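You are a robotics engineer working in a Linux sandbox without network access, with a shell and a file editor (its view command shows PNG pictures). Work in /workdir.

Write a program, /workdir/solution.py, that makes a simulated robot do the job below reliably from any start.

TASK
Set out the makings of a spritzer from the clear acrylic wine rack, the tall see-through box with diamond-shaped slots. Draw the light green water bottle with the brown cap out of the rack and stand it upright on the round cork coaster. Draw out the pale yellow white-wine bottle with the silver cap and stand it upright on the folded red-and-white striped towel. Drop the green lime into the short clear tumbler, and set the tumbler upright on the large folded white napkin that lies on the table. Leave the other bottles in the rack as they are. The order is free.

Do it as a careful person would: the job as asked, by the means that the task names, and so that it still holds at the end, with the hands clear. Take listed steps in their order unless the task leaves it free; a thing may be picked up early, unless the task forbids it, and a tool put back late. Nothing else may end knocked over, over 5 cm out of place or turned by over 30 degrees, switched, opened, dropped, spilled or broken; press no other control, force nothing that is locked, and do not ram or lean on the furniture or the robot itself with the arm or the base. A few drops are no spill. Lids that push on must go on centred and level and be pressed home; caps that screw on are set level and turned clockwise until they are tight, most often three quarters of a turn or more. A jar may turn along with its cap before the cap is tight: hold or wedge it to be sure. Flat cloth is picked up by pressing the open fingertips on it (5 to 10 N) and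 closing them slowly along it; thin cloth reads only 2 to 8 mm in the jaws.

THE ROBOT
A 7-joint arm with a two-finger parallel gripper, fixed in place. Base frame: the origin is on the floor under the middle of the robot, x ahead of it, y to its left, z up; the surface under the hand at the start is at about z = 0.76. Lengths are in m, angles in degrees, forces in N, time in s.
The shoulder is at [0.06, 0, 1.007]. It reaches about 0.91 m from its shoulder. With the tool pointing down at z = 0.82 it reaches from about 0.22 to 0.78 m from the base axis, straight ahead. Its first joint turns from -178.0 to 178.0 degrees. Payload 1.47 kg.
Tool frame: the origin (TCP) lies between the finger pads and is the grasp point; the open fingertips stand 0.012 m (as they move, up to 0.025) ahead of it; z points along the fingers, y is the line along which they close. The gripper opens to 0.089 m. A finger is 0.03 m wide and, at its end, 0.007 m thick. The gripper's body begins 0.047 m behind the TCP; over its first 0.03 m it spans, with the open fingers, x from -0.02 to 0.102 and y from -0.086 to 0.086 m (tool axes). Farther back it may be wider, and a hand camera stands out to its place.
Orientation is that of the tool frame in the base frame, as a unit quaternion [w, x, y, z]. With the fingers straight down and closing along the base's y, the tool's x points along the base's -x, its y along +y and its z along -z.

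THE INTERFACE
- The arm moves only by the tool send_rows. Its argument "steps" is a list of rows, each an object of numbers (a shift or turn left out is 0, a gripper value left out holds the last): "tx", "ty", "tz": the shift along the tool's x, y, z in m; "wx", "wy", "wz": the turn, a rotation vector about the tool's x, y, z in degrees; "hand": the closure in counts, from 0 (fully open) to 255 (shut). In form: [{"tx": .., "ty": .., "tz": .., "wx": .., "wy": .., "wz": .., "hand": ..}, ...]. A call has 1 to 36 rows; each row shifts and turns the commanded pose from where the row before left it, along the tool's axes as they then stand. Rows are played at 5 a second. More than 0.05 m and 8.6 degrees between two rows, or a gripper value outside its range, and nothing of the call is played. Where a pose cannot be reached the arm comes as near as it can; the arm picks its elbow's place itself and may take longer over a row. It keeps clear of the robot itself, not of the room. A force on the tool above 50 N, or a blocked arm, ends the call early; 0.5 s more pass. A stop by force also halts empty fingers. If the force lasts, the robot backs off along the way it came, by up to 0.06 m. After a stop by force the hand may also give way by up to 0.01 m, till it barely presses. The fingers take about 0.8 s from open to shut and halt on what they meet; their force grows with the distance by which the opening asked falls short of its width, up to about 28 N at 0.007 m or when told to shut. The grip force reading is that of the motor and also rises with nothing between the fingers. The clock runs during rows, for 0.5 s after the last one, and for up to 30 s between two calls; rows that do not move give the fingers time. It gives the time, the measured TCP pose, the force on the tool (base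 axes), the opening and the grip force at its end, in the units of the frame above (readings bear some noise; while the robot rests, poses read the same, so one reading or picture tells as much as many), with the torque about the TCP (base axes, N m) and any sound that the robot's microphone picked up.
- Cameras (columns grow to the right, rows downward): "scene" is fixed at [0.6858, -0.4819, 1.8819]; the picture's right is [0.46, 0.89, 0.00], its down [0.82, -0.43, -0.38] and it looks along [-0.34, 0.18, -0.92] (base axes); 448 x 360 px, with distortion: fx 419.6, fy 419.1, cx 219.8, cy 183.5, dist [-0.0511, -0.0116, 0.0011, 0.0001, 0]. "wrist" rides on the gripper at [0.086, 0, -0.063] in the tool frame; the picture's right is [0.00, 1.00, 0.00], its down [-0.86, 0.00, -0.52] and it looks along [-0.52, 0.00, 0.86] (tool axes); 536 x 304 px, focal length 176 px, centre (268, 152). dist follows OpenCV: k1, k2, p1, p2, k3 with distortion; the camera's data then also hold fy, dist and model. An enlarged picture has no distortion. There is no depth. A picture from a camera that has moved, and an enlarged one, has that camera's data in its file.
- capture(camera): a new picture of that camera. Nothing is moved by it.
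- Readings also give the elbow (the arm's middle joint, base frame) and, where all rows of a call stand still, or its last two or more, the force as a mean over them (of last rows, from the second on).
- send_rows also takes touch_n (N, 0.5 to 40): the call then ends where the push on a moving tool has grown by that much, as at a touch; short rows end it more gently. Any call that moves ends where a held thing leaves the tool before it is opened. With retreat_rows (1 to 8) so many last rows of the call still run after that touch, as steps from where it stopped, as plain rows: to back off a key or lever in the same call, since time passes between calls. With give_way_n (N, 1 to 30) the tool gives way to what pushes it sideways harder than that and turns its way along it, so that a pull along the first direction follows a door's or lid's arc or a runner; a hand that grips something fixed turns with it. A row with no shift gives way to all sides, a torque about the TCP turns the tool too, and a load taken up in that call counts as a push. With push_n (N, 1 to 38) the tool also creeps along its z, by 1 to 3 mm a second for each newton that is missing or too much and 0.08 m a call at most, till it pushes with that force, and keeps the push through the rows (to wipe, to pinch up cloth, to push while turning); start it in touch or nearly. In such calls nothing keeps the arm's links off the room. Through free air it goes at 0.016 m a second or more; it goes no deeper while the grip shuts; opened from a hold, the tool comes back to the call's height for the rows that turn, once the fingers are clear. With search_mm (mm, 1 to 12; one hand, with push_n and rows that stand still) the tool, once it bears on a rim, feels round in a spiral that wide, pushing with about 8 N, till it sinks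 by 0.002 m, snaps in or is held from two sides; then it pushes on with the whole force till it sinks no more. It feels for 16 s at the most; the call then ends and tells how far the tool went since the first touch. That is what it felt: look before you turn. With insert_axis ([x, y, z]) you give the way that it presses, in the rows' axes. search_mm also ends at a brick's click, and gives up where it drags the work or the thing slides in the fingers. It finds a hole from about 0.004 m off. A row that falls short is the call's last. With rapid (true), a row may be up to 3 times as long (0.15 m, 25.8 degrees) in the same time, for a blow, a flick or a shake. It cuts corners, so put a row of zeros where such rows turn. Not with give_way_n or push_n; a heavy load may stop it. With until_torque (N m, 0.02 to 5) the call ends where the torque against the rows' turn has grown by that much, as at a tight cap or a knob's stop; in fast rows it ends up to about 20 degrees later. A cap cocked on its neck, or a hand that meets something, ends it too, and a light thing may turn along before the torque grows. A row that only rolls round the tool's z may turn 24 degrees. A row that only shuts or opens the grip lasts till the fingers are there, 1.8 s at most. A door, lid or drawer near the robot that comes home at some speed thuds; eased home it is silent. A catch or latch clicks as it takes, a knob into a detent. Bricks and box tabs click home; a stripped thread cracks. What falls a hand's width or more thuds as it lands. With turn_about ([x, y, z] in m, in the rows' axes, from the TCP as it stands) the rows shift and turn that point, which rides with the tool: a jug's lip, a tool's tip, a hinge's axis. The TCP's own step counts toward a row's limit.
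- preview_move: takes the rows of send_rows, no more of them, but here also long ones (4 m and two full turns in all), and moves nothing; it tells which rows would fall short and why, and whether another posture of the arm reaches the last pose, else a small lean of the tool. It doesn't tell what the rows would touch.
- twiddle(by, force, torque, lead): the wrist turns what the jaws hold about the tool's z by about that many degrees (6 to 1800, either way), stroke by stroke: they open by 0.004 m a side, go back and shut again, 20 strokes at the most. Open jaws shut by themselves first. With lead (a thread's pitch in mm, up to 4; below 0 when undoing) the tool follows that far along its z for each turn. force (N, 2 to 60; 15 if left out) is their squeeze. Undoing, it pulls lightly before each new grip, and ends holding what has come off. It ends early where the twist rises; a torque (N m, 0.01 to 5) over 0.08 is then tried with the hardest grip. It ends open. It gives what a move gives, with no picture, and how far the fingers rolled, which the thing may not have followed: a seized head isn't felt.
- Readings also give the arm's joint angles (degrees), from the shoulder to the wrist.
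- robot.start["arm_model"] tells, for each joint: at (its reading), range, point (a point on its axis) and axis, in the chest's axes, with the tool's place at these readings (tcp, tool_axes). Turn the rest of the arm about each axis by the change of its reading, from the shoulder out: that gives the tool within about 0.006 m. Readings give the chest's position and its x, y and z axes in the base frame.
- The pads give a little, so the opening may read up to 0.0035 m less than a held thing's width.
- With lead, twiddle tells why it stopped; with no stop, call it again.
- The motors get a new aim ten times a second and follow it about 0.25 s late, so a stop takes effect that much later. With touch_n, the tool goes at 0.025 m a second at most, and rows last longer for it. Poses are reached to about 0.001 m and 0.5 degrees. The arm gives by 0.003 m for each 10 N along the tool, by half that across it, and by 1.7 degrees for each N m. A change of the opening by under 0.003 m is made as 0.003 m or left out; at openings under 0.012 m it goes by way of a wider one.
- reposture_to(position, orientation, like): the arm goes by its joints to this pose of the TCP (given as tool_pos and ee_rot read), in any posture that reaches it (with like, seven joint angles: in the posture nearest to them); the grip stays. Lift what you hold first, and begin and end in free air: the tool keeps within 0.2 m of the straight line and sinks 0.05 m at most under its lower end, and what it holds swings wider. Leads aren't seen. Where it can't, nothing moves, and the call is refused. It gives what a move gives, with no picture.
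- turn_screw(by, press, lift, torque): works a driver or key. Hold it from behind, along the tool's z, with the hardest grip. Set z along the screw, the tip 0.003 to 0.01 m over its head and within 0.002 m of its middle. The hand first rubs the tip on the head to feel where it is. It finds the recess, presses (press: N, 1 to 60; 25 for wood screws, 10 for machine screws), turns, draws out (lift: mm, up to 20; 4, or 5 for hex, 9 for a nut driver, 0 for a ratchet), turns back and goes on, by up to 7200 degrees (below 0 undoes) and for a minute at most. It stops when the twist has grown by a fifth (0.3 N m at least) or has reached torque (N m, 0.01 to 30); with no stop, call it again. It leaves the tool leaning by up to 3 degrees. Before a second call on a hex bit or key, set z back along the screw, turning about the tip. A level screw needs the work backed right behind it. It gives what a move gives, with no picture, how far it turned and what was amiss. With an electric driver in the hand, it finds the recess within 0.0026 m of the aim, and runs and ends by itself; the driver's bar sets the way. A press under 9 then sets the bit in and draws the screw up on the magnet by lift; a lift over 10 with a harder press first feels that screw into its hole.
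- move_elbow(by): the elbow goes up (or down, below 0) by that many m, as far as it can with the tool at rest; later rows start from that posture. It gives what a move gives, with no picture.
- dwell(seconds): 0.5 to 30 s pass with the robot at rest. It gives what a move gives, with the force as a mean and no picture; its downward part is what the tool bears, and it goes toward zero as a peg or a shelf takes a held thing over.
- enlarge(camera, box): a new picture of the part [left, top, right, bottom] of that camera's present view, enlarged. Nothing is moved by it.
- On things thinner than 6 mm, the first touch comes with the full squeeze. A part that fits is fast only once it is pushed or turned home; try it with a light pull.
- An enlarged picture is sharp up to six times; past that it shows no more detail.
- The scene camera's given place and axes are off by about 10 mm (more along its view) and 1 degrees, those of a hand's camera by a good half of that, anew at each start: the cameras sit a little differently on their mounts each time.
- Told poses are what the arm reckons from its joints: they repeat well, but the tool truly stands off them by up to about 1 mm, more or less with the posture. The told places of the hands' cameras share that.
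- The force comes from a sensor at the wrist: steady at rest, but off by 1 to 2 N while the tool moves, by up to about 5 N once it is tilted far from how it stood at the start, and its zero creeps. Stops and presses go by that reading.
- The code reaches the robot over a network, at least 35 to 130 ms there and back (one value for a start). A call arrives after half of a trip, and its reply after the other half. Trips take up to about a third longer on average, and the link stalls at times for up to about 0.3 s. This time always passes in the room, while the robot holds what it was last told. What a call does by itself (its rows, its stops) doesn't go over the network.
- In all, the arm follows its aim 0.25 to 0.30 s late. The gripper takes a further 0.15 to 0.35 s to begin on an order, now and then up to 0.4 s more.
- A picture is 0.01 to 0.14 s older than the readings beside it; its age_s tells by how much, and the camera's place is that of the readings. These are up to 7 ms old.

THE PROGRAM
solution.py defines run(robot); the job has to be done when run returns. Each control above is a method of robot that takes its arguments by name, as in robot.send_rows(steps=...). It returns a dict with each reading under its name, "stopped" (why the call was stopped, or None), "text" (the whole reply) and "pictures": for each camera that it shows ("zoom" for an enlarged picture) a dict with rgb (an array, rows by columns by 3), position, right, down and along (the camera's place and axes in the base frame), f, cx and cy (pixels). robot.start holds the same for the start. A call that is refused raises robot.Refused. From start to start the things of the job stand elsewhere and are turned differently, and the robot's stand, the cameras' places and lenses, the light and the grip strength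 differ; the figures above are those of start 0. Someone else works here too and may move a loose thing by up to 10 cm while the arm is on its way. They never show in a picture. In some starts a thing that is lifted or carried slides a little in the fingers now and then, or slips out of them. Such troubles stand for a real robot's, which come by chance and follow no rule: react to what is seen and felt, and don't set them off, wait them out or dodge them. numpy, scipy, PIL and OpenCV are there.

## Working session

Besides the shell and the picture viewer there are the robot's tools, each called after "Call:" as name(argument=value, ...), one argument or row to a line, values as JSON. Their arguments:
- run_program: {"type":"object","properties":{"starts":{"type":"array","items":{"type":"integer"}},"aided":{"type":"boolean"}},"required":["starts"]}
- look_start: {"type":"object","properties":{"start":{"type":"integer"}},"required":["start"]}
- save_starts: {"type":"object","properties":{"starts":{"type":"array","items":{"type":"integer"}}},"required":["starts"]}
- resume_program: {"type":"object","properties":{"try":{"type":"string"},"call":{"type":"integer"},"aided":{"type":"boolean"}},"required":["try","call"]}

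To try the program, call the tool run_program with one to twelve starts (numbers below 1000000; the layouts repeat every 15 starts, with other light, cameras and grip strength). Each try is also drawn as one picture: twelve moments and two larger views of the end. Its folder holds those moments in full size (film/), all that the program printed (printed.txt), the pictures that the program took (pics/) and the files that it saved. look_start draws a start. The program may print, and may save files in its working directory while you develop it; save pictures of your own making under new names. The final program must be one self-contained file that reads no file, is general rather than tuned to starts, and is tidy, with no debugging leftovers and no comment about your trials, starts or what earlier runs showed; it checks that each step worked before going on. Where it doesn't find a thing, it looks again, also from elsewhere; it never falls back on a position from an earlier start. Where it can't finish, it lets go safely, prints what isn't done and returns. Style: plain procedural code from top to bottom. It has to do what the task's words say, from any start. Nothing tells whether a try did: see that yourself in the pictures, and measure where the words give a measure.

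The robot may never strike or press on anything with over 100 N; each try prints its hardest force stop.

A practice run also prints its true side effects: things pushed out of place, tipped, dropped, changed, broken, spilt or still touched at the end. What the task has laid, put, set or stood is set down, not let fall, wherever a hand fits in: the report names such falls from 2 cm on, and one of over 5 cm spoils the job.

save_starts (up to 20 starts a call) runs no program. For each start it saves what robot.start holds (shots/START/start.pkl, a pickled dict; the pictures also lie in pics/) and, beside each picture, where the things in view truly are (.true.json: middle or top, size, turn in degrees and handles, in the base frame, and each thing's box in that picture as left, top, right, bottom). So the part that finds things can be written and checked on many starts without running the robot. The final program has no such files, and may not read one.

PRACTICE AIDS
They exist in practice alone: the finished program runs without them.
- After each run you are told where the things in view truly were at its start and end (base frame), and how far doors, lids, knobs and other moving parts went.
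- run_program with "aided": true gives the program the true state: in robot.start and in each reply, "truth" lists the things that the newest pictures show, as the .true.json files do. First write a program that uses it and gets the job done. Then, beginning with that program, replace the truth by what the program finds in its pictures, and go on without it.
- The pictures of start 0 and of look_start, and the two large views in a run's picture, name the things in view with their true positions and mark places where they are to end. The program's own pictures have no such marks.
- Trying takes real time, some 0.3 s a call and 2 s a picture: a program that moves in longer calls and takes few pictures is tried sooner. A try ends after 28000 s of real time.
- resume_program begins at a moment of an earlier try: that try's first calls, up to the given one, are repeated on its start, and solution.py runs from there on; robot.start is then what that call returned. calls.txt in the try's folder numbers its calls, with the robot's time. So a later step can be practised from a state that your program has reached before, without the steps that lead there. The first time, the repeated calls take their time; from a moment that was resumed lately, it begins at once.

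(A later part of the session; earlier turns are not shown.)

```bash
cd /workdir && sed -n 900,1353p solution.py; ls runs/036_start1011 runs/036_start1011/pics runs/036_start1011/film
```

```text
    bottle, across = THINGS[name], unit(np.cross(along, UP + [0.01, 0, 0]))
    frame = top, np.column_stack([along, across, np.cross(along, across)])
    return [box(frame, (0.01, 0, 0), (0.1, 0, 0), 0.018),
            box(frame, (0.125, 0, 0), (bottle["height"] - 0.02, 0, 0), bottle["radius"])]


def room_obstacles(job, *leave_out):
    """What the arm has to keep clear of, as far as it is known by now.

    The rack's frame has its origin on the rack's face, midway between the two bottles' slots, and
    its axes point into the rack, to the left and up."""
    if "rack" not in job:
        return [box((job["arm"]["ahead"] * 0.65, turn(UP, azimuth(job["arm"]["ahead"]))), (0, -1, 0), (1, 1, 2))]
    rack, low_slot = job["rack"], -SLOT_PITCH / 2
    obstacles = [box(rack, (0, -1, -1), (1, 1, 1)),                          # rack
                 box(rack, (-0.03, -1, -1), (1, 1, -0.28)),                  # books under it
                 box(rack, (-0.095, 0.2, -1), (1, 1, 1)),                    # shelf
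                 box(rack, (-0.225, 0.36, -1), (-0.185, 0.46, -0.345)),      # brush
                 box(rack, (-0.09, -1, -1), (1, -0.36, -0.18), 0.05),        # wine glasses
                 box(rack, (-0.22, -1, -1), (1, -0.45, -0.33)),              # tray
                 box(rack, (-0.097, low_slot, -0.149), (0, low_slot, -0.149), 0.018),
                 box(rack, (-0.078, 0, -0.228), (0, 0, -0.228), 0.018)]      # other bottles
    for name, seen in job["seen"].items():
        if name in leave_out or name == "lime" and in_place(job, name):
            continue
        if name in BOTTLES:
            obstacles += bottle_shape(name, seen["at"], seen["along"])
        elif name in ("tumbler", "lime"):
            obstacles.append(pillar(seen["at"], THINGS[name]["height"], THINGS[name]["radius"]))
    return obstacles


def goal_spot(job, name):
    """Where a thing's foot is to go: the middle of its goal, or a little off it if that is tight."""
    thing, goal, seen = THINGS[name], THINGS[name]["goal"], job["seen"]
    if name == "lime":
        return seen[goal]["at"] + UP * 0.084
    middle = seen[goal]["at"] + UP * THINGS[goal]["height"]
    shifts = np.array([heading(a) * r for r in (0, 0.5, 1) for a in rad(np.arange(0, 360, 30))])
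    spots = middle + shifts * THINGS[goal]["leeway"]
    obstacles = room_obstacles(job, name, "lime")
    if goal != "coaster" and "coaster" in seen:
        obstacles.append(pillar(seen["coaster"]["at"], 0.3, 0.08))
    if goal != "towel" and "towel" in seen:
        frame = seen["towel"]["at"], turn(UP, seen["towel"]["angle"])
        obstacles.append(box(frame, (-0.06, -0.06, 0), (0.06, 0.06, 0.1)))
    heights = np.linspace(0.03, thing["height"] * 0.6 + 0.02, 5)
    gaps = gaps_to(obstacles, spots[:, None] + heights[:, None] * UP, thing["radius"])
    return spots[np.argmax(np.minimum(gaps, 0.03) - 0.3 * np.linalg.norm(spots - middle, axis=1))]


def bare_spots(job):
    """Free places on the bare table for the held thing, the nearest first."""
    face, (into, left, _) = job["rack"][0], job["rack"][1].T
    spots = [np.r_[(face - into * out + left * aside)[:2], TABLE]
             for out in (0.2, 0.27, 0.34, 0.4) for aside in np.arange(-0.2, 0.31, 0.07)]
    others = [(seen["at"], THINGS[name]["radius"]) for name, seen in job["seen"].items() if name != job["held"]]
    spots = [spot for spot in spots if all(apart(spot, place) > radius + 0.08 for place, radius in others)]
    return sorted(spots, key=lambda spot: apart(spot, job["pose"][0]))


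# ---------------------------------------------------------------- grips
# A grip tells the tool's "pose" on the thing, the pose "ready" before it, the direction "inward"
# of the last stretch, the "lift" that follows, the balls of the loaded "hand", the TCP's place
# "over" the thing's foot once it is upright, and a "merit" from 0 to 1.

def neck_grip(top, along, beside, slant):
    """The tool's pose at a bottle's neck, slanted toward beside, with the camera behind the cap."""
    z = along * np.cos(slant) + beside * np.sin(slant)
    x = beside * np.cos(slant) - along * np.sin(slant)
    return top + along * NECK_GRIP - z * 0.003, np.column_stack([x, np.cross(z, x), z])


def draw_path(job, name, side, slant):
    """Poses that draw a bottle out of its slot and swing it upright.

    The jaws can't bear a level bottle by its neck. So the foot slides along the slot while the
    neck rises as far as the slot allows, and it leaves the rack only when the bottle is steep."""
    length, radius, top = THINGS[name]["height"], THINGS[name]["radius"], job["seen"][name]["at"]
    into, left = job["rack"][1].T[:2]
    out = (job["rack"][0] - top) @ into
    face = top + into * out - UP * radius * np.sqrt(2)
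    depths = np.minimum([length - out, 0.165, 0.1, 0.06, 0.04, 0.03, 0.02, 0.012], length - out)
    tilts = rad([0, 3, 10, 18.5, 26.5, 32.5, 39, 45])
    path = []
    for share in np.linspace(0, 7, 25)[1:]:
        depth, tilt = np.interp(share, range(8), depths), np.interp(share, range(8), tilts)
        foot = face + into * depth + UP * (radius * np.sqrt(1 + np.cos(tilt) ** 2) + 0.003)
        along = into * np.cos(tilt) - UP * np.sin(tilt)
        position, axes = neck_grip(foot - along * length, along, side * left, slant)
        path.append((position, turn(left, -rad(3.5) * min(1, tilt / rad(35))) @ axes))
    position, axes = path[-1]
    for share in np.linspace(0, 1, 17)[1:]:
        path.append((position - into * 0.19 * share - UP * 0.09 * share ** 2,
                     turn(left, rad(48.5) * share) @ axes))
    return path


def bottle_grips(job, name):
    """Grips on a bottle's neck: from either side if it lies in the rack, from all round if it stands."""
    bottle, top, along = THINGS[name], job["seen"][name]["at"], job["seen"][name]["along"]
    standing, grips = not racked(job, name), []
    sides = rad(np.arange(0, 360, 30)) if standing else (1, -1, 1, -1)
    for (slant, merit), side in product(((38, 1), (33, 0.7), (44, 0.6)), sides):
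        beside = heading(side) if standing else side * np.cross(UP, along)
        pose = neck_grip(top, along, beside, rad(slant))
        body = np.linspace(0.14, bottle["height"] - 0.025, 4)[:, None] - NECK_GRIP
        grips.append({"pose": pose, "ready": (pose[0] - along * 0.1 - beside * 0.015, pose[1]), "inward": along,
                      "lift": line(pose, raised(pose, HOVER)) if standing else draw_path(job, name, side, rad(slant)),
                      "hand": np.vstack([HAND, np.hstack([body * (along @ pose[1]), [[bottle["radius"]]] * 4])]),
                      "over": bottle["height"] - NECK_GRIP, "merit": merit})
    return grips


def tumbler_grips(job, name):
    """Grips across the tumbler just under its rim."""
    foot, grips = job["seen"][name]["at"], []
    for pitch, merit in ((70, 1), (88, 0.9), (55, 0.85), (42, 0.6)):
        for swing in (0, 25, -25, 50, -50, 80, -80):
            axes = tool_axes(azimuth(foot) + rad(swing), rad(pitch))
            pose = foot + UP * 0.073, axes
            grips.append({"pose": pose, "ready": backed_off(pose, 0.11), "inward": axes[:, 2],
                          "lift": line(pose, raised(pose, HOVER + 0.005)),
                          "hand": np.vstack([HAND, [*(-0.03 * UP @ axes), 0.048]]),
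                          "over": 0.073, "merit": merit * (1 - abs(swing) / 400)})
    return grips


def lime_grips(job, name):
    """Fingertip grips on the lime, best across its short axis."""
    foot, angle, grips = job["seen"][name]["at"], job["seen"][name]["angle"], []
    for pitch, merit in ((90, 1), (72, 0.95), (55, 0.85), (40, 0.7)):
        for skew in rad(np.arange(0, 360, 22.5)):
            axes = tool_axes(angle + skew, rad(pitch))
            pose = foot + UP * 0.025 - axes[:, 2] * 0.01, axes
            grips.append({"pose": pose, "ready": backed_off(pose, 0.12), "inward": axes[:, 2],
                          "lift": line(pose, raised(backed_off(pose, 0.03), 0.045 - 0.03 * np.sin(rad(pitch)))),
                          "hand": np.vstack([HAND, (0, 0, 0.01, 0.03)]),
                          "over": 0.034, "merit": merit * (1 - 0.6 * abs(np.sin(skew)))})
    return grips


def possible_grips(job, name):
    return (bottle_grips if name in BOTTLES else tumbler_grips if name == "tumbler" else lime_grips)(job, name)


# ---------------------------------------------------------------- planning

def go(job, pose):
    """Take the empty hand to a pose by a free way. Returns whether there is one."""
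    for _ in range(3):
        job["seed"] += 1
        ways = routes(job["arm"], job["q"], pose, room_obstacles(job), OPEN_HAND, job["seed"])[0]
        if ways:
            travel(job, ways[0])
            return True
    return False


def carry_path(job, start, position, tilt, swing, bulge, arch):
    """Poses round the shoulder from start to position. The way sinks late or rises just in time.

    The tool turns by the rotation vector tilt, and about the vertical by swing. bulge widens the
    arc and arch lifts it. The last three may be arrays of one length: one path for each."""
    swing, bulge, arch = (np.asarray(value)[..., None] for value in (swing, bulge, arch))
    centre = job["arm"]["point"][0] * [1, 1, 0]
    first, last = start[0] - centre, position - centre
    sweep, path = wrap(azimuth(last) - azimuth(first)), []
    for time in np.linspace(0, 1, 31)[1:]:
        share = (time + time * time * (3 - 2 * time)) / 2
        radius = np.hypot(*first[:2]) * (1 - share) + np.hypot(*last[:2]) * share + bulge * np.sin(np.pi * share)
        level = share ** 2 if last[2] < first[2] else ramp((1 - share) * apart(first, last), 0.24, 0.12)
        height = first[2] + (last[2] - first[2]) * level + arch * min(1, 10 * share, 10 - 10 * share)
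        spin = Rotation.from_rotvec(swing * UP * share) * Rotation.from_rotvec(tilt * share)
        point = centre + heading(azimuth(first) + sweep * share) * radius + UP * height
        path.append((point, spin.as_matrix() @ start[1]))
    return path


def plan_carry(job, name, grip, q, start, spot):
    """How well each of the postures q can carry a thing from start to a spot and let go of it.

    Also returns the best path for each, which ends a little above the spot. With the lime, the
    tool ends pointing straight down."""
    arm, obstacles = job["arm"], room_obstacles(job, name, THINGS[name]["goal"])
    end = spot + UP * grip["over"]
    tilt = Rotation.align_vectors([-UP], [start[1][:, 2]])[0].as_rotvec() * (name == "lime")
    options = [(swing, *detour) for swing in rad(np.arange(-180, 181, 20))
               for detour in ((0, 0), (-0.12, 0), (0.1, 0), (0, 0.05))]
    swing, bulge, arch = np.tile(options, (len(q), 1)).T
    path = carry_path(job, start, end + UP * HOVER, tilt, swing, bulge, arch)
    axes = path[-1][1]
    down = [(end + UP * HOVER * share, axes) for share in (0.5, 0)]
    away = [(end - axes[:, :, 2] * distance, axes) for distance in (0, 0.025, 0.05, 0.075)]
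    q, carried = follow(arm, np.repeat(q, len(options), 0), path + down, obstacles, grip["hand"])
    grade = np.minimum(carried, follow(arm, q, away, obstacles, OPEN_HAND)[1])
    grade = (grade * (1 - 0.05 * np.abs(swing) - 0.5 * np.abs(bulge) - 6 * arch)).reshape(-1, len(options))
    return grade.max(1), [carry_path(job, start, end + UP * HOVER, tilt, *options[i]) for i in grade.argmax(1)]


def plan_fetch(job, name):
    """Choose the grip, and the way to it, with which a thing's whole journey goes best."""
    arm, obstacles = job["arm"], room_obstacles(job, name)
    grips = possible_grips(job, name)
    promise = []
    for grip in grips:
        q = postures(arm, grip["pose"], tries=24)
        promise.append(grip["merit"] * follow(arm, q, [grip["pose"]], obstacles, OPEN_HAND)[1].max() if len(q) else 0)
    best = 0, None, None
    for index in np.argsort(promise)[::-1][:12]:
        grip = grips[index]
        if best[0] >= min(0.6, promise[index]):
            break
        job["seed"] += 1
        ways, q, grade = routes(arm, job["q"], grip["ready"], room_obstacles(job), OPEN_HAND, job["seed"])
        if not ways:
            continue
        q, reached = follow(arm, q, line(grip["ready"], grip["pose"]), obstacles, OPEN_HAND)
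        q, lifted = follow(arm, q, grip["lift"], obstacles, HAND)
        grade = np.minimum(np.minimum(reached, lifted), 1.3 * grade)
        keep = [i for i in np.argsort(-grade)[:6] if grade[i] * grip["merit"] > best[0]]
        if keep:
            carried = plan_carry(job, name, grip, q[keep], grip["lift"][-1], goal_spot(job, name))[0]
            values = np.minimum(grade[keep], carried) * grip["merit"]
            if values.max() > best[0]:
                best = values.max(), grip, ways[keep[values.argmax()]]
    if best[0] <= 0:
        raise Setback(f"the arm has no way to take the {name} to the {THINGS[name]['goal']}")
    return best[1:]


# ---------------------------------------------------------------- handling

def require(job, name):
    if not search(job, name):
        raise Setback(f"the {name} is nowhere to be seen")


def same_grip(job, name, chosen):
    """The chosen grip, for the place where the thing was seen last."""
    return min(possible_grips(job, name), key=lambda grip: np.linalg.norm(grip["pose"][1] - chosen["pose"][1]))


def stays(job, name, within):
    """Look at a thing again, and tell whether it still is where it was."""
    last = job["seen"][name]["at"]
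    return look_again(job, name) and np.linalg.norm(job["seen"][name]["at"] - last) < within


def approach(job, name):
    """Bring the open hand close before a thing, following it if it is moved. Returns the grip."""
    for _ in range(5):
        planned = job["seen"][name]["at"]
        grip, way = plan_fetch(job, name)
        travel(job, way)
        if not look_again(job, name):
            require(job, name)
        elif np.linalg.norm(job["seen"][name]["at"] - planned) < 0.015:
            grip = same_grip(job, name, grip)
            move(job, (grip["pose"][0] - grip["inward"] * 0.075, grip["pose"][1]))
            if stays(job, name, 0.006):
                return same_grip(job, name, grip)
            move(job, grip["ready"])
            look_again(job, name)
    raise Setback(f"the {name} doesn't stay where it is seen")


def withdraw(job, name, inward):
    """Open the jaws, leave a thing the way the hand came, and see where it is now."""
    job["held"] = None
    set_jaws(job, OPEN)
    position, axes = job["pose"]
    move(job, (position - inward * 0.1, axes))
    if racked(job, name) or not look_again(job, name):
        require(job, name)


def released(job):
    """Note that the held thing now stands under the tool."""
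    name, foot = job["held"], ground(job, job["pose"][0])
    if name == "tumbler" and in_place(job, "lime"):
        job["seen"]["lime"]["at"] = foot
    job["seen"][name] = {"at": foot + UP * THINGS[name]["height"] * (name in BOTTLES), "along": -UP, "angle": 0.0}
    job["held"] = None


def carry_along(job, path, step=0.02, swing=rad(5)):
    """Run a path with a thing in the jaws, and go on where it has merely shifted in them.

    Returns whether the thing is still held."""
    for _ in range(10):
        stopped = run_path(job, dense(job["pose"], path, step, swing))
        if job["reply"]["gripper_width"] < THINGS[job["held"]]["width"][0] - 0.008:
            return False
        if not stopped:
            return True
        if "left the tool" not in stopped:
            break
        path = path[progress(job, path):]
    raise Setback(f"the arm was stopped while it carried the {job['held']}")


def carry(job, path):
    """Carry the held thing over the table. If it slips out, rise clear of it and see where it is."""
    name = job["held"]
    if not carry_along(job, path):
        released(job)
        move(job, raised(job["pose"], 0.04))
        withdraw(job, name, job["pose"][1][:, 2])
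        raise Setback(f"the {name} slipped out of the jaws")


def pick_up(job, name):
    """Grip a thing and lift it or draw it out. Returns the grip."""
    grip = approach(job, name)
    before = grip["pose"][0] - grip["inward"] * 0.065, grip["pose"][1]
    run_path(job, [before] + line(before, grip["pose"], 0.005), touch_n=4)
    narrowest, widest = THINGS[name]["width"]
    if np.linalg.norm(job["pose"][0] - grip["pose"][0]) > 0.005 or not narrowest < set_jaws(job, SHUT) < widest:
        withdraw(job, name, grip["inward"])
        raise Setback(f"the jaws missed the {name}")
    job["held"] = name
    try:
        if carry_along(job, grip["lift"], 0.01, rad(2.5)):
            return grip
    except Setback:
        path = [grip["pose"]] + grip["lift"]
        run_path(job, dense(job["pose"], path[progress(job, path)::-1], 0.01, rad(2.5)))
    withdraw(job, name, grip["inward"])
    raise Setback(f"the {name} didn't come along")


def bring(job, name, grip):
    """Carry the held thing to a little above its goal, with a look at the goal as late as it shows."""
    goal = THINGS[name]["goal"]
    for _ in range(4):
        grades, (path,) = plan_carry(job, name, grip, job["q"][None], job["pose"], goal_spot(job, name))
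        if grades[0] <= 0:
            raise Setback(f"the arm has no way to take the {name} to the {goal}")
        sight = np.array([in_sight(job, pose, goal) for pose in path])
        last = np.flatnonzero(sight >= min(0.65, sight.max()))[-1]
        carry(job, path[:last + 1])
        planned = job["seen"][goal]["at"]
        if not look_again(job, goal) and sight[last] > 0.6:
            carry(job, [raised(job["pose"], 0.06)])
            if not look_again(job, goal):
                job["missing"].add(goal)
                raise Setback(f"the {goal} is gone")
        elif apart(job["seen"][goal]["at"], planned) < 0.012:
            end = goal_spot(job, name) + UP * (grip["over"] + HOVER), path[-1][1]
            return carry(job, path[last + 1:-1] + [end])
    raise Setback(f"the {goal} doesn't stay where it is seen")


def lower(job, depth):
    """Lower the held thing by depth at most, till it stands with its whole weight. Returns whether it does."""
    weight, hanging, lowest = THINGS[job["held"]]["weight"], rest(job), raised(job["pose"], -depth)
    while job["pose"][0][2] > lowest[0][2] + 0.002 and move(job, lowest, 0.003, touch_n=3):
        for _ in range(8):
            pressed = rest(job) - hanging
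            if pressed > weight:
                return True
            move(job, raised(job["pose"], -0.0012 - 0.00015 * (weight - pressed)))
    return False


def let_go(job):
    """Open and back off. A bottle is loosened bit by bit, and followed down if its cap hangs on a pad."""
    standing = job["reply"]["contact_force"][2]
    for _ in range(3 if job["held"] in BOTTLES else 0):
        loosen(job, 0.008)
        for _ in range(3):
            if job["reply"]["contact_force"][2] < standing - 4:
                move(job, raised(job["pose"], -0.004))
    released(job)
    set_jaws(job, OPEN)
    move(job, backed_off(job["pose"], 0.08))


def drop_lime(job):
    """Lower the lime into the tumbler's mouth till the fingertips are just above the rim, and let it fall."""
    above = job["pose"]
    if move(job, raised(above, -HOVER), 0.004, touch_n=2.5):
        move(job, above)
        raise Setback("the lime met the tumbler's rim")
    loosen(job, 0.016)
    released(job)
    move(job, raised(above, 0.04))
    set_jaws(job, OPEN)


def put_aside(job, grip):
    """Stand the held thing on a free part of the table, or failing that right where it is."""
    for spot in bare_spots(job)[:8]:
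        grades, (path,) = plan_carry(job, job["held"], grip, job["q"][None], job["pose"], spot)
        if grades[0] > 0:
            with suppress(Setback):
                carry(job, path)
            break
    if job["held"]:
        lower(job, job["pose"][0][2] - TABLE - grip["over"] + 0.02)
        let_go(job)


def deliver(job, name):
    """Take a thing to its goal, and see that it is there."""
    goal = THINGS[name]["goal"]
    for thing in (goal, name):
        if thing in job["missing"]:
            require(job, thing)
    if in_place(job, name):
        return
    grip = pick_up(job, name)
    try:
        bring(job, name, grip)
        if name == "lime":
            drop_lime(job)
        elif lower(job, HOVER + 0.03):
            let_go(job)
        else:
            raise Setback(f"the {name} met nothing to stand on")
    finally:
        if job["held"]:
            put_aside(job, grip)
    pictures = [take_picture(job)]
    if not locate(job, name, pictures):
        require(job, name)
    else:
        locate(job, goal, pictures)
    if not in_place(job, name):
        raise Setback(f"the {name} ended beside its place")


def run(robot):
    job = {"robot": robot, "arm": arm_model(robot.start), "mount": np.zeros(6),
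           "seen": {}, "missing": set(THINGS), "held": None, "seed": 0}
    note(job, robot.start, measured_pose(robot.start))
    try:
        survey(job)
        for _ in range(3):
            for name in ORDER:
                for _ in range(3):
                    try:
                        deliver(job, name)
                    except Setback as trouble:
                        print(f"Setback: {trouble}.")
            inspect(job)
            if all(in_place(job, name) for name in ORDER):
                break
    except Setback as trouble:
        print(f"Given up: {trouble}.")
    for name in ORDER:
        if not in_place(job, name):
            print(f"Not done: the {name} is not at the {THINGS[name]['goal']}.")
runs/036_start1011:
calls.txt
film
film.png
pics
printed.txt
solution.py

runs/036_start1011/film:
00_0s.png
01_18s.png
02_45s.png
03_63s.png
04_81s.png
05_108s.png
06_124s.png
07_147s.png
08_177s.png
09_214s.png
10_247s.png
11_270s.png

runs/036_start1011/pics:
000_scene.json
000_scene.png
000_wrist.json
000_wrist.png
004_wrist.json
004_wrist.png
007_wrist.json
007_wrist.png
009_wrist.json
009_wrist.png
011_wrist.json
011_wrist.png
013_scene.json
013_scene.png
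015_wrist.json
015_wrist.png
018_wrist.json
018_wrist.png
021_wrist.json
021_wrist.png
023_wrist.json
023_wrist.png
030_wrist.json
030_wrist.png
041_wrist.json
041_wrist.png
044_wrist.json
044_wrist.png
046_wrist.json
046_wrist.png
053_wrist.json
053_wrist.png
060_wrist.json
060_wrist.png
064_wrist.json
064_wrist.png
066_wrist.json
066_wrist.png
075_wrist.json
075_wrist.png
092_wrist.json
092_wrist.png
096_wrist.json
096_wrist.png
098_wrist.json
098_wrist.png
106_wrist.json
106_wrist.png
123_wrist.json
123_wrist.png
124_scene.json
124_scene.png
126_wrist.json
126_wrist.png
128_wrist.json
128_wrist.png
134_wrist.json
134_wrist.png
156_wrist.json
156_wrist.png
157_scene.json
157_scene.png
159_wrist.json
159_wrist.png
161_wrist.json
161_wrist.png
163_wrist.json
163_wrist.png
```

View /workdir/runs/036_start1011/film.png

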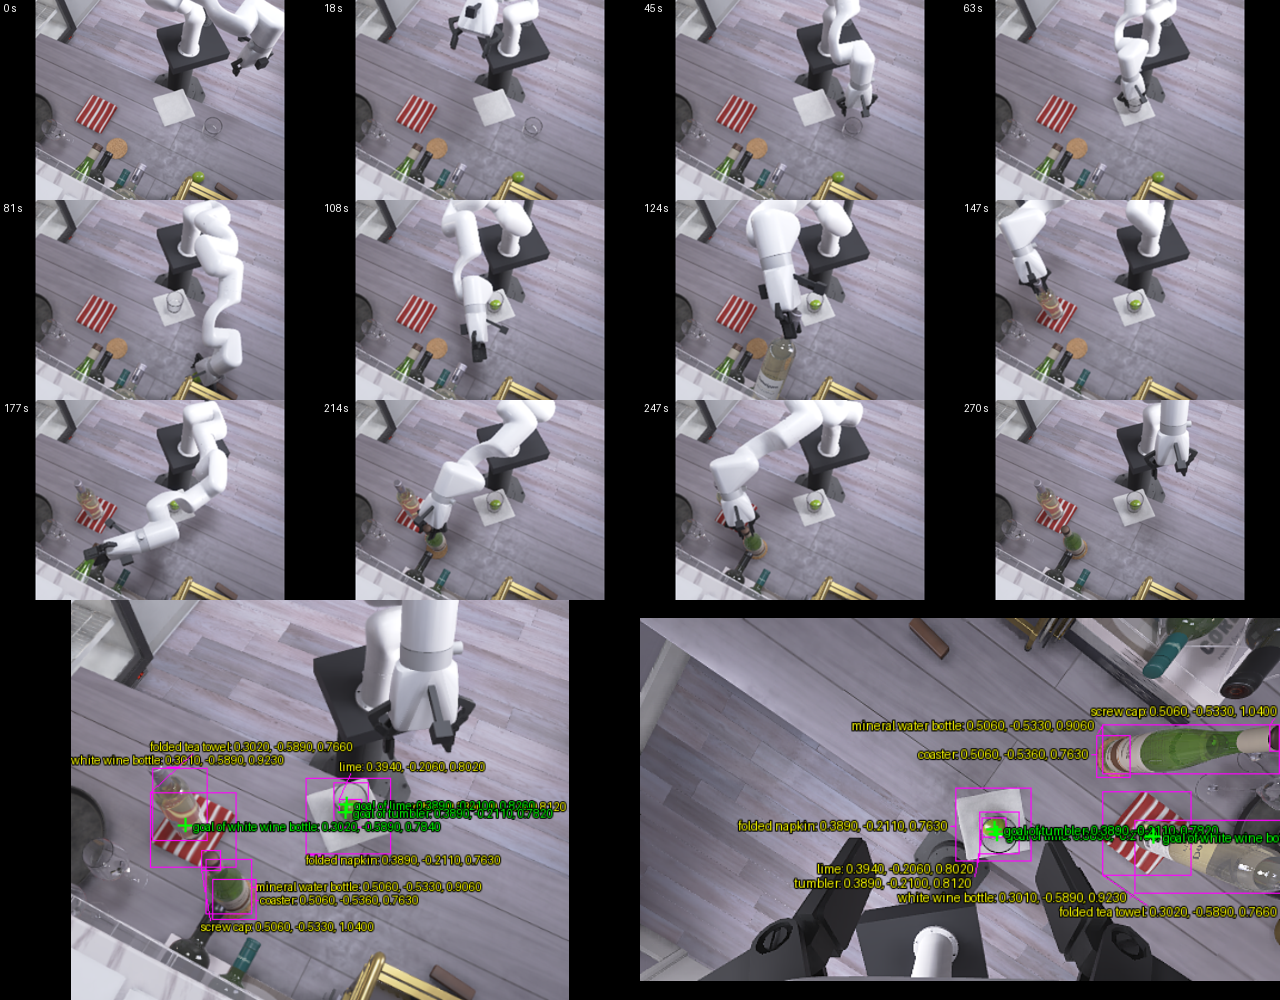

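```bash
cd /workdir && python3 -c "
from PIL import Image, ImageDraw
names=['011_wrist','106_wrist','123_wrist','126_wrist','156_wrist','124_scene']
W,H=536*2,304*2
im=Image.new('RGB',(W*2,H*3))
for i,n in enumerate(names):
    p=Image.open(f'runs/036_start1011/pics/{n}.png').convert('RGB')
    s=min(W/p.width,H/p.height)
    p=p.resize((int(p.width*s),int(p.height*s)),Image.BICUBIC)
    ImageDraw.Draw(p).text((5,5),n,fill=(255,0,0))
    im.paste(p,((i%2)*W,(i//2)*H))
im.save('tmp/v1011.png')
"
```

```text
(no output)
```

View /workdir/tmp/v1011.png

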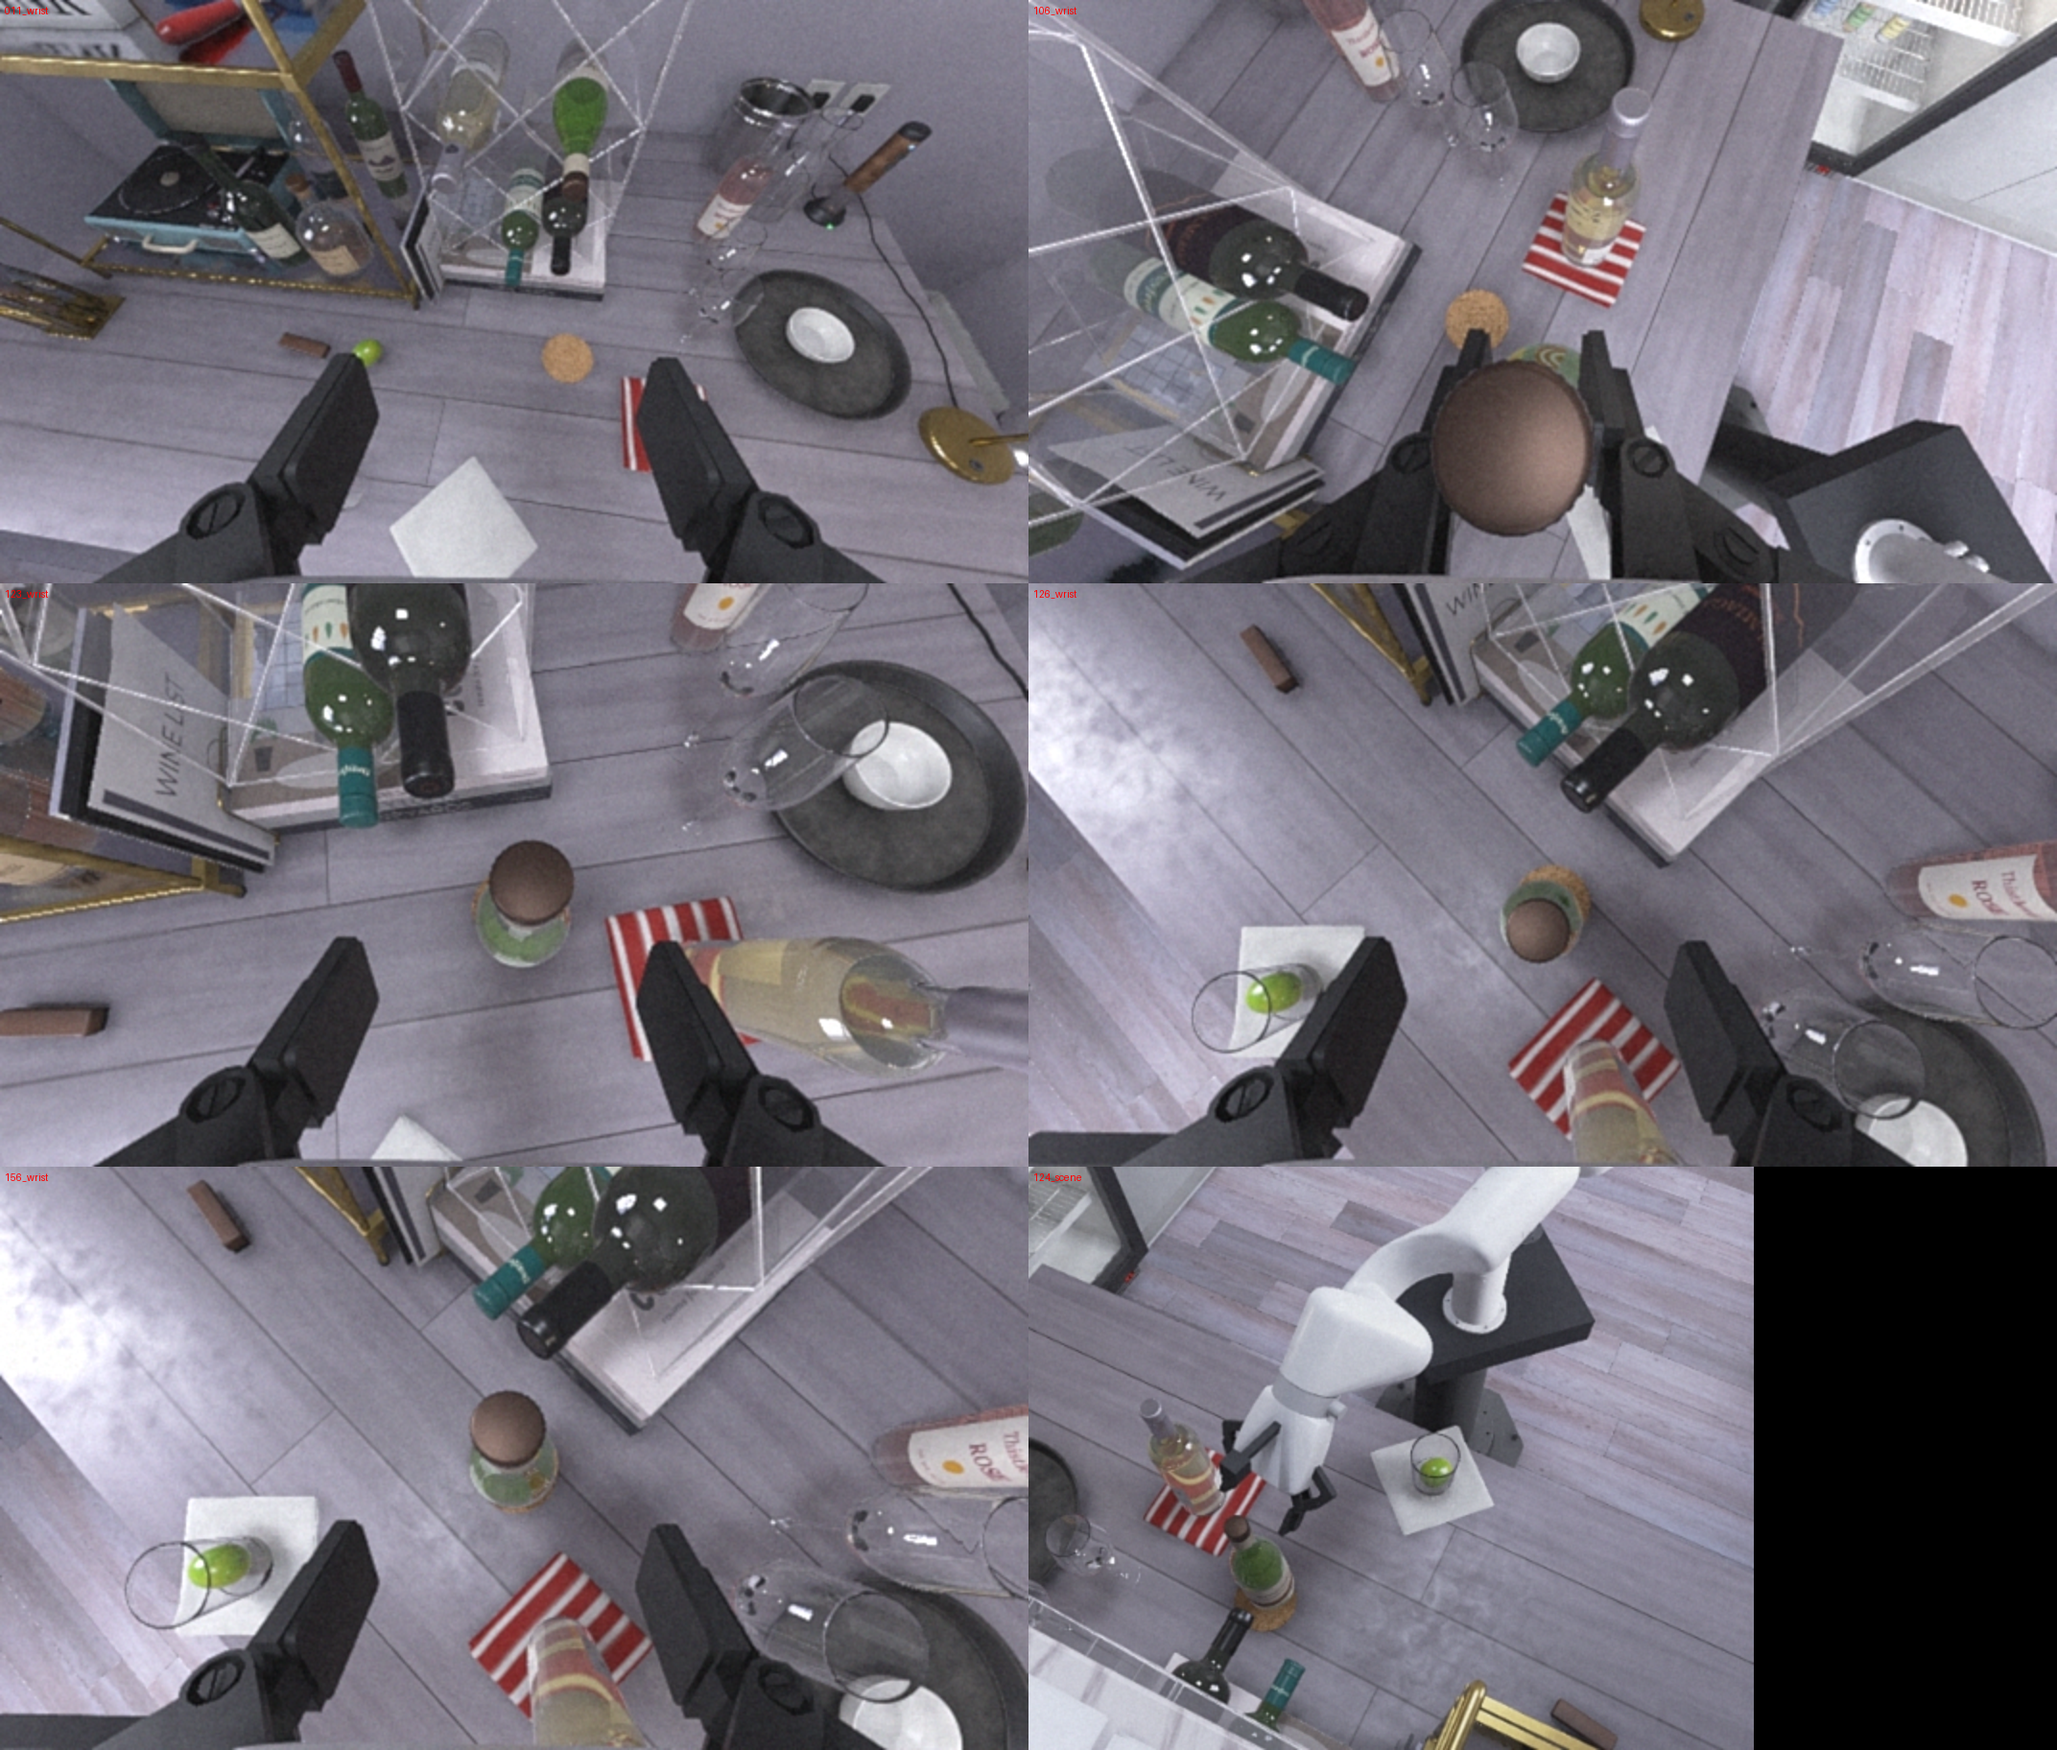

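```bash
cd /workdir && cat tmp/b6.py; cat dev.sh final.sh; cat src/dbg.py | head -80; python3 - <<'E'
import json,numpy as np
for n in ['106','123','126','128','134','156']:
    d=json.load(open(f'runs/036_start1011/pics/{n}_wrist.json'))
    print(n,{k:(np.round(v,4).tolist() if isinstance(v,(list,float)) else v) for k,v in d.items()})
E
```

```text
from env import *
import re
for d in sorted(glob.glob('/workdir/runs/%s_*'%sys.argv[1])):
    D=data(os.path.basename(d));L=open(d+'/log.txt').read().split('\n');out=[]
    for name in BOTTLES:
        idx=[i for i,x in enumerate(D) if x['tag'].startswith('deliver') and name in x['job']['seen'] and x['job']['seen'][name]['along'][2]<-0.9]
        if not idx: continue
        x=D[idx[0]];t=truth(x,name);R=x['pic']['tool'][1];h=heading(azimuth(R[:,2]));y=np.cross(h,UP)
        rel=x['job']['seen'][name]['at']
        e=(t['at']-rel)*1000
        g=[z for z in D[:idx[0]] if z['tag'].startswith('look_again<stays')][-1];side=np.sign(g['pic']['tool'][1][:,2]@x['job']['rack'][1][:,1])
        gt=truth(g,name);gr=g['job']['rack'][1]
        yawerr=np.degrees(wrap(azimuth(gr[:,0])-azimuth(gt['along'])))
        b=[z for z in D[:idx[0]] if 'bring' in z['tag']][-1];tb=b['truth'][TN[name]]
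        hang=(np.array(tb['centre'])-b['pic']['tool'][0])*1000;hb=heading(azimuth(b['pic']['tool'][1][:,2]))
        goal=truth(x,THINGS[name]['goal'])['at'];a=(rel-goal)*1000
        out.append('%s side %+d slant %2.0f yawerr %+.1f hang %+3.0f %+3.0f | aim %+3.0f %+3.0f land %+3.0f %+3.0f off %2.0f'%(name[:3],side,np.degrees(np.arccos(-R[2,2])),yawerr*side,hang@hb,hang@np.cross(hb,UP)*side,a@h,a@y*side,e@h,e@y*side,apart(t['at'],goal)*1000))
    print(d[-11:],' || '.join(out))
#!/bin/bash
/workdir/build.sh p0_head.py p1_arm.py p2_move.py p3_see.py p4_look.py p4_plan.py p5_steps.py dbg.py
#!/bin/bash
cd /workdir/src; cat p0_head.py p1_arm.py p2_move.py p3_see.py p4_look.py p4_plan.py p5_steps.py | grep -vE '^\s*(DBG|log\(|seen_log\(|trace\()' > ../solution.py


np.set_printoptions(precision=4, suppress=True, linewidth=220)
LOG=open('log.txt','w',buffering=1)
def log(*a): print(*a,file=LOG)
def trace(job, r):
    if 'tool_pos' not in r: return
    import inspect as I
    who = [f.function for f in I.stack()[2:5]]
    p, R = measured_pose(r)
    e = np.degrees(Rotation.from_matrix(R @ job['pose'][1].T).as_rotvec())
    log(f"T {'<'.join(who)[:34]:34s} t={r['time']} p={p} dp={((p-job['pose'][0])*1000).round(1)} dr={e.round(1)} F={r['contact_force']} T={r['wrist_torque']} w={r['gripper_width']} g={r['gripper_force']} q={[round(a) for a in r['joint angles']]} {r['stopped'] or ''} {r.get('sound') or ''}")

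import pickle
DATA=[];TRUE={}
TN={'tumbler':'tumbler','lime':'lime',WINE:'white wine bottle',WATER:'mineral water bottle','napkin':'folded napkin','towel':'folded tea towel','coaster':'coaster'}
def true_at(name):
    t=TRUE.get(TN[name])
    if t is None: return None
    c=np.array(t['centre'])
    if name in BOTTLES:
        l=0.1535 if name==WINE else 0.144
        return c-heading(rad(t['yaw']-90))*l-UP*0.002 if t['tilt']>45 else c+UP*l
    return np.r_[c[:2],t['foot_top_z'][0]]
def seen_log(job,name,score,found,views):
    t=true_at(name)
    log(f"S {name[:7]:7s} {score+THINGS[name]['sure']:.2f} n={len(views)} pic={len(DATA)-1}",None if not found else found['at'].round(3),'' if t is None or not found else 'err %s'%((found['at']-t)@job['rack'][1]*1000).round(0))
def take_picture(job,camera="wrist"):
    import inspect as I,copy
    r=job["robot"].capture(camera=camera)
    for t in r.get('truth',[]): TRUE[t['name']]=t
    pic=dict(r["pictures"][camera], tool=measured_pose(job["reply"]))
    DATA.append({'tag':'<'.join(f.function for f in I.stack()[1:4]),'pic':pic,'truth':dict(TRUE),'job':copy.deepcopy({k:v for k,v in job.items() if k not in('robot','reply')}),'reply':{k:job['reply'][k] for k in ('gripper_width','tool_pos','ee_rot')}})
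    return pic
_run=run
def run(robot):
    for t in robot.start.get('truth',[]): TRUE[t['name']]=t
    try: _run(robot)
    finally: pickle.dump(DATA,open('data.pkl','wb'))
106 {'position': [0.4292, -0.4387, 1.2893], 'right': [-0.933, 0.3599, -0.0027], 'down': [0.3516, 0.9097, -0.2205], 'along': [-0.077, -0.2067, -0.9753], 'f': 175.9, 'cx': 268.0, 'cy': 152.0, 'age_s': 0.023}
123 {'position': [0.48, -0.4997, 1.1645], 'right': [-0.815, -0.5795, 0.0001], 'down': [-0.565, 0.7945, -0.2225], 'along': [0.1288, -0.1814, -0.9749], 'f': 175.9, 'cx': 268.0, 'cy': 152.0, 'age_s': 0.023}
126 {'position': [0.4976, -0.5218, 1.207], 'right': [-0.0002, -1.0, 0.002], 'down': [-0.9932, 0.0, -0.1165], 'along': [0.1165, -0.002, -0.9932], 'f': 175.9, 'cx': 268.0, 'cy': 152.0, 'age_s': 0.028}
128 {'position': [0.5133, -0.5221, 1.1816], 'right': [-0.0012, -1.0, 0.0022], 'down': [-0.9932, 0.0009, -0.1163], 'along': [0.1163, -0.0024, -0.9932], 'f': 175.9, 'cx': 268.0, 'cy': 152.0, 'age_s': 0.019}
134 {'position': [0.5123, -0.5225, 1.1421], 'right': [0.0003, -1.0, -0.0039], 'down': [-0.9931, 0.0002, -0.1167], 'along': [0.1167, 0.0039, -0.9931], 'f': 175.9, 'cx': 268.0, 'cy': 152.0, 'age_s': 0.026}
156 {'position': [0.4815, -0.5339, 1.1796], 'right': [-0.0001, -1.0, -0.0029], 'down': [-0.9933, 0.0004, -0.1155], 'along': [0.1155, 0.0028, -0.9933], 'f': 175.9, 'cx': 268.0, 'cy': 152.0, 'age_s': 0.045}
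```

```bash
cd /workdir/tmp && for r in 029 035; do python3 b6.py $r; done; cat ../build.sh; md5sum ../solution.py
```

```text
029_start47 whi side +1 slant 33 yawerr +1.3 hang  -6  -1 | aim  -2  -0 land  -6  -2 off  8 || wat side +1 slant 33 yawerr +1.3 hang  +5  -3 | aim  -1  +0 land  +5  -1 off  5
029_start48 whi side +1 slant 33 yawerr +1.4 hang  +1  -3 | aim  -4  +2 land  -3  -5 off  7 || wat side -1 slant 38 yawerr -1.4 hang  +3  +1 | aim  -3  +1 land  +3  +1 off  2
029_start49 whi side +1 slant 33 yawerr -0.9 hang  +5  -2 | aim  -7  +7 land  +4  -5 off  4 || wat side -1 slant 33 yawerr +0.9 hang  +1  -4 | aim  -0  +1 land  +1 -10 off  9
029_start50 whi side +1 slant 33 yawerr +0.5 hang  +3  -2 | aim  -0  +1 land  +1  -4 off  3 || wat side -1 slant 33 yawerr -0.5 hang  +2  -2 | aim  -7  -8 land  +2  -1 off 10
029_start51 whi side +1 slant 33 yawerr +1.1 hang  -1  -3 | aim  -4  +3 land  -2  -4 off  6 || wat side -1 slant 38 yawerr -1.1 hang  +6  -1 | aim  -6  +3 land  +6  -0 off  2
029_start52 whi side +1 slant 33 yawerr -0.2 hang  +8  -2 | aim  -2  +5 land  +4  -3 off  2 || wat side -1 slant 38 yawerr +0.2 hang  +6  +0 | aim  -2  +3 land  +6  +0 off  5
029_start53 whi side +1 slant 33 yawerr +0.3 hang  +1  -2 | aim  +3  +1 land  +0  +1 off  4 || wat side -1 slant 44 yawerr -0.3 hang  +5  -1 | aim  -2  -0 land  +5  -1 off  3
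029_start54 whi side +1 slant 33 yawerr +0.3 hang  +2  -3 | aim  +3 +10 land  +4  -0 off 12 || wat side +1 slant 33 yawerr +0.3 hang  +3  -5 | aim  +4 -12 land  +1 -10 off 22
029_start55 whi side +1 slant 33 yawerr +0.8 hang  +2  -3 | aim  -3  +2 land  +5  -6 off  4 || wat side -1 slant 38 yawerr -0.8 hang  +6  +2 | aim  +0  +0 land  +6  -1 off  6
029_start56 whi side +1 slant 33 yawerr +1.5 hang  +2  -0 | aim  -0  +6 land  +1  -2 off  4 || wat side +1 slant 33 yawerr +1.5 hang  +6  -0 | aim  +3  +1 land  +6  -1 off  9
029_start57 whi side +1 slant 33 yawerr +0.5 hang  +3  -0 | aim +14 +13 land  +8  +3 off 27 || wat side -1 slant 33 yawerr -0.5 hang  +5  -4 | aim  +3 -10 land  +1 -11 off 21
029_start58 whi side +1 slant 33 yawerr +1.4 hang  +2  -2 | aim  -3  -3 land  +2  -3 off  6 || wat side -1 slant 38 yawerr -1.4 hang +14  +3 | aim -15  +3 land +18  +5 off  9
35_start206 whi side +1 slant 33 yawerr +0.8 hang  +3  -1 | aim  -1  +4 land  +4  +2 off  6 || wat side +1 slant 33 yawerr +0.8 hang  +6  +3 | aim  +2  +1 land  +6  +0 off  8
35_start216 whi side +1 slant 33 yawerr +1.2 hang  -6  -1 | aim  +0  -2 land  -9  -2 off  9 || wat side -1 slant 38 yawerr -1.2 hang  +9  -0 | aim  -6  -3 land  +8  -1 off  4
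35_start231 whi side +1 slant 33 yawerr +0.5 hang  +0  -2 | aim  +1  +0 land  +0  -3 off  3 || wat side -1 slant 33 yawerr -0.5 hang +10  +0 | aim  -3  +3 land +11  +1 off  9
35_start234 whi side +1 slant 32 yawerr +1.0 hang  -3  +0 | aim  -4 +11 land  -3  +7 off 19 || wat side -1 slant 38 yawerr -1.0 hang  +6  -1 | aim  -6  -9 land  +3  -1 off 11
35_start244 whi side +1 slant 38 yawerr -0.0 hang  +5  -2 | aim  -2  -2 land  +4  -3 off  6 || wat side +1 slant 33 yawerr -0.0 hang  +5  -4 | aim  +2  -4 land  +2  -6 off 11
35_start248 whi side +1 slant 39 yawerr +0.2 hang  +7  -2 | aim  +2  +2 land  +9  +2 off 12 || wat side -1 slant 33 yawerr -0.2 hang  +3  -2 | aim  -0  +0 land  +1  -5 off  5
35_start251 whi side +1 slant 33 yawerr +1.9 hang  +2  -1 | aim  -3  +3 land  +4  -1 off  2 || wat side -1 slant 38 yawerr -1.9 hang  +8  +1 | aim  -2  +8 land  +7  +1 off 10
35_start259 whi side +1 slant 33 yawerr +0.9 hang  +1  -2 | aim  -9  +3 land  +3  -5 off  6 || wat side -1 slant 33 yawerr -0.9 hang  +6  -0 | aim  -2  +1 land  +4  -0 off  2
35_start270 whi side +1 slant 33 yawerr +0.6 hang  +1  -3 | aim  -0  -3 land  +1  -5 off  8 || wat side -1 slant 38 yawerr -0.6 hang  +7  -1 | aim  -2  +2 land  +8  -0 off  6
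35_start272 whi side +1 slant 37 yawerr +1.7 hang  -2  -3 | aim  -2  +2 land  -4  -5 off  7 || wat side +1 slant 33 yawerr +1.7 hang  +3  +0 | aim  -1  +0 land  +3  +0 off  2
35_start274 whi side +1 slant 33 yawerr +0.1 hang  +4  -3 | aim  -6  +5 land  +5  -6 off  1 || wat side -1 slant 38 yawerr -0.1 hang  +7  -0 | aim  -5  +3 land  +7  -1 off  3
35_start297 whi side +1 slant 33 yawerr +0.9 hang  -2  -1 | aim +14 +14 land  +3  +1 off 23 || wat side +1 slant 38 yawerr +0.9 hang  +6  +2 | aim  -9  -8 land  +5  +0 off  9
#!/bin/bash
cd /workdir/src; cat "$@" > ../solution.py
0239c66a894d3603088d69d5c7c2ffe1  ../solution.py
```

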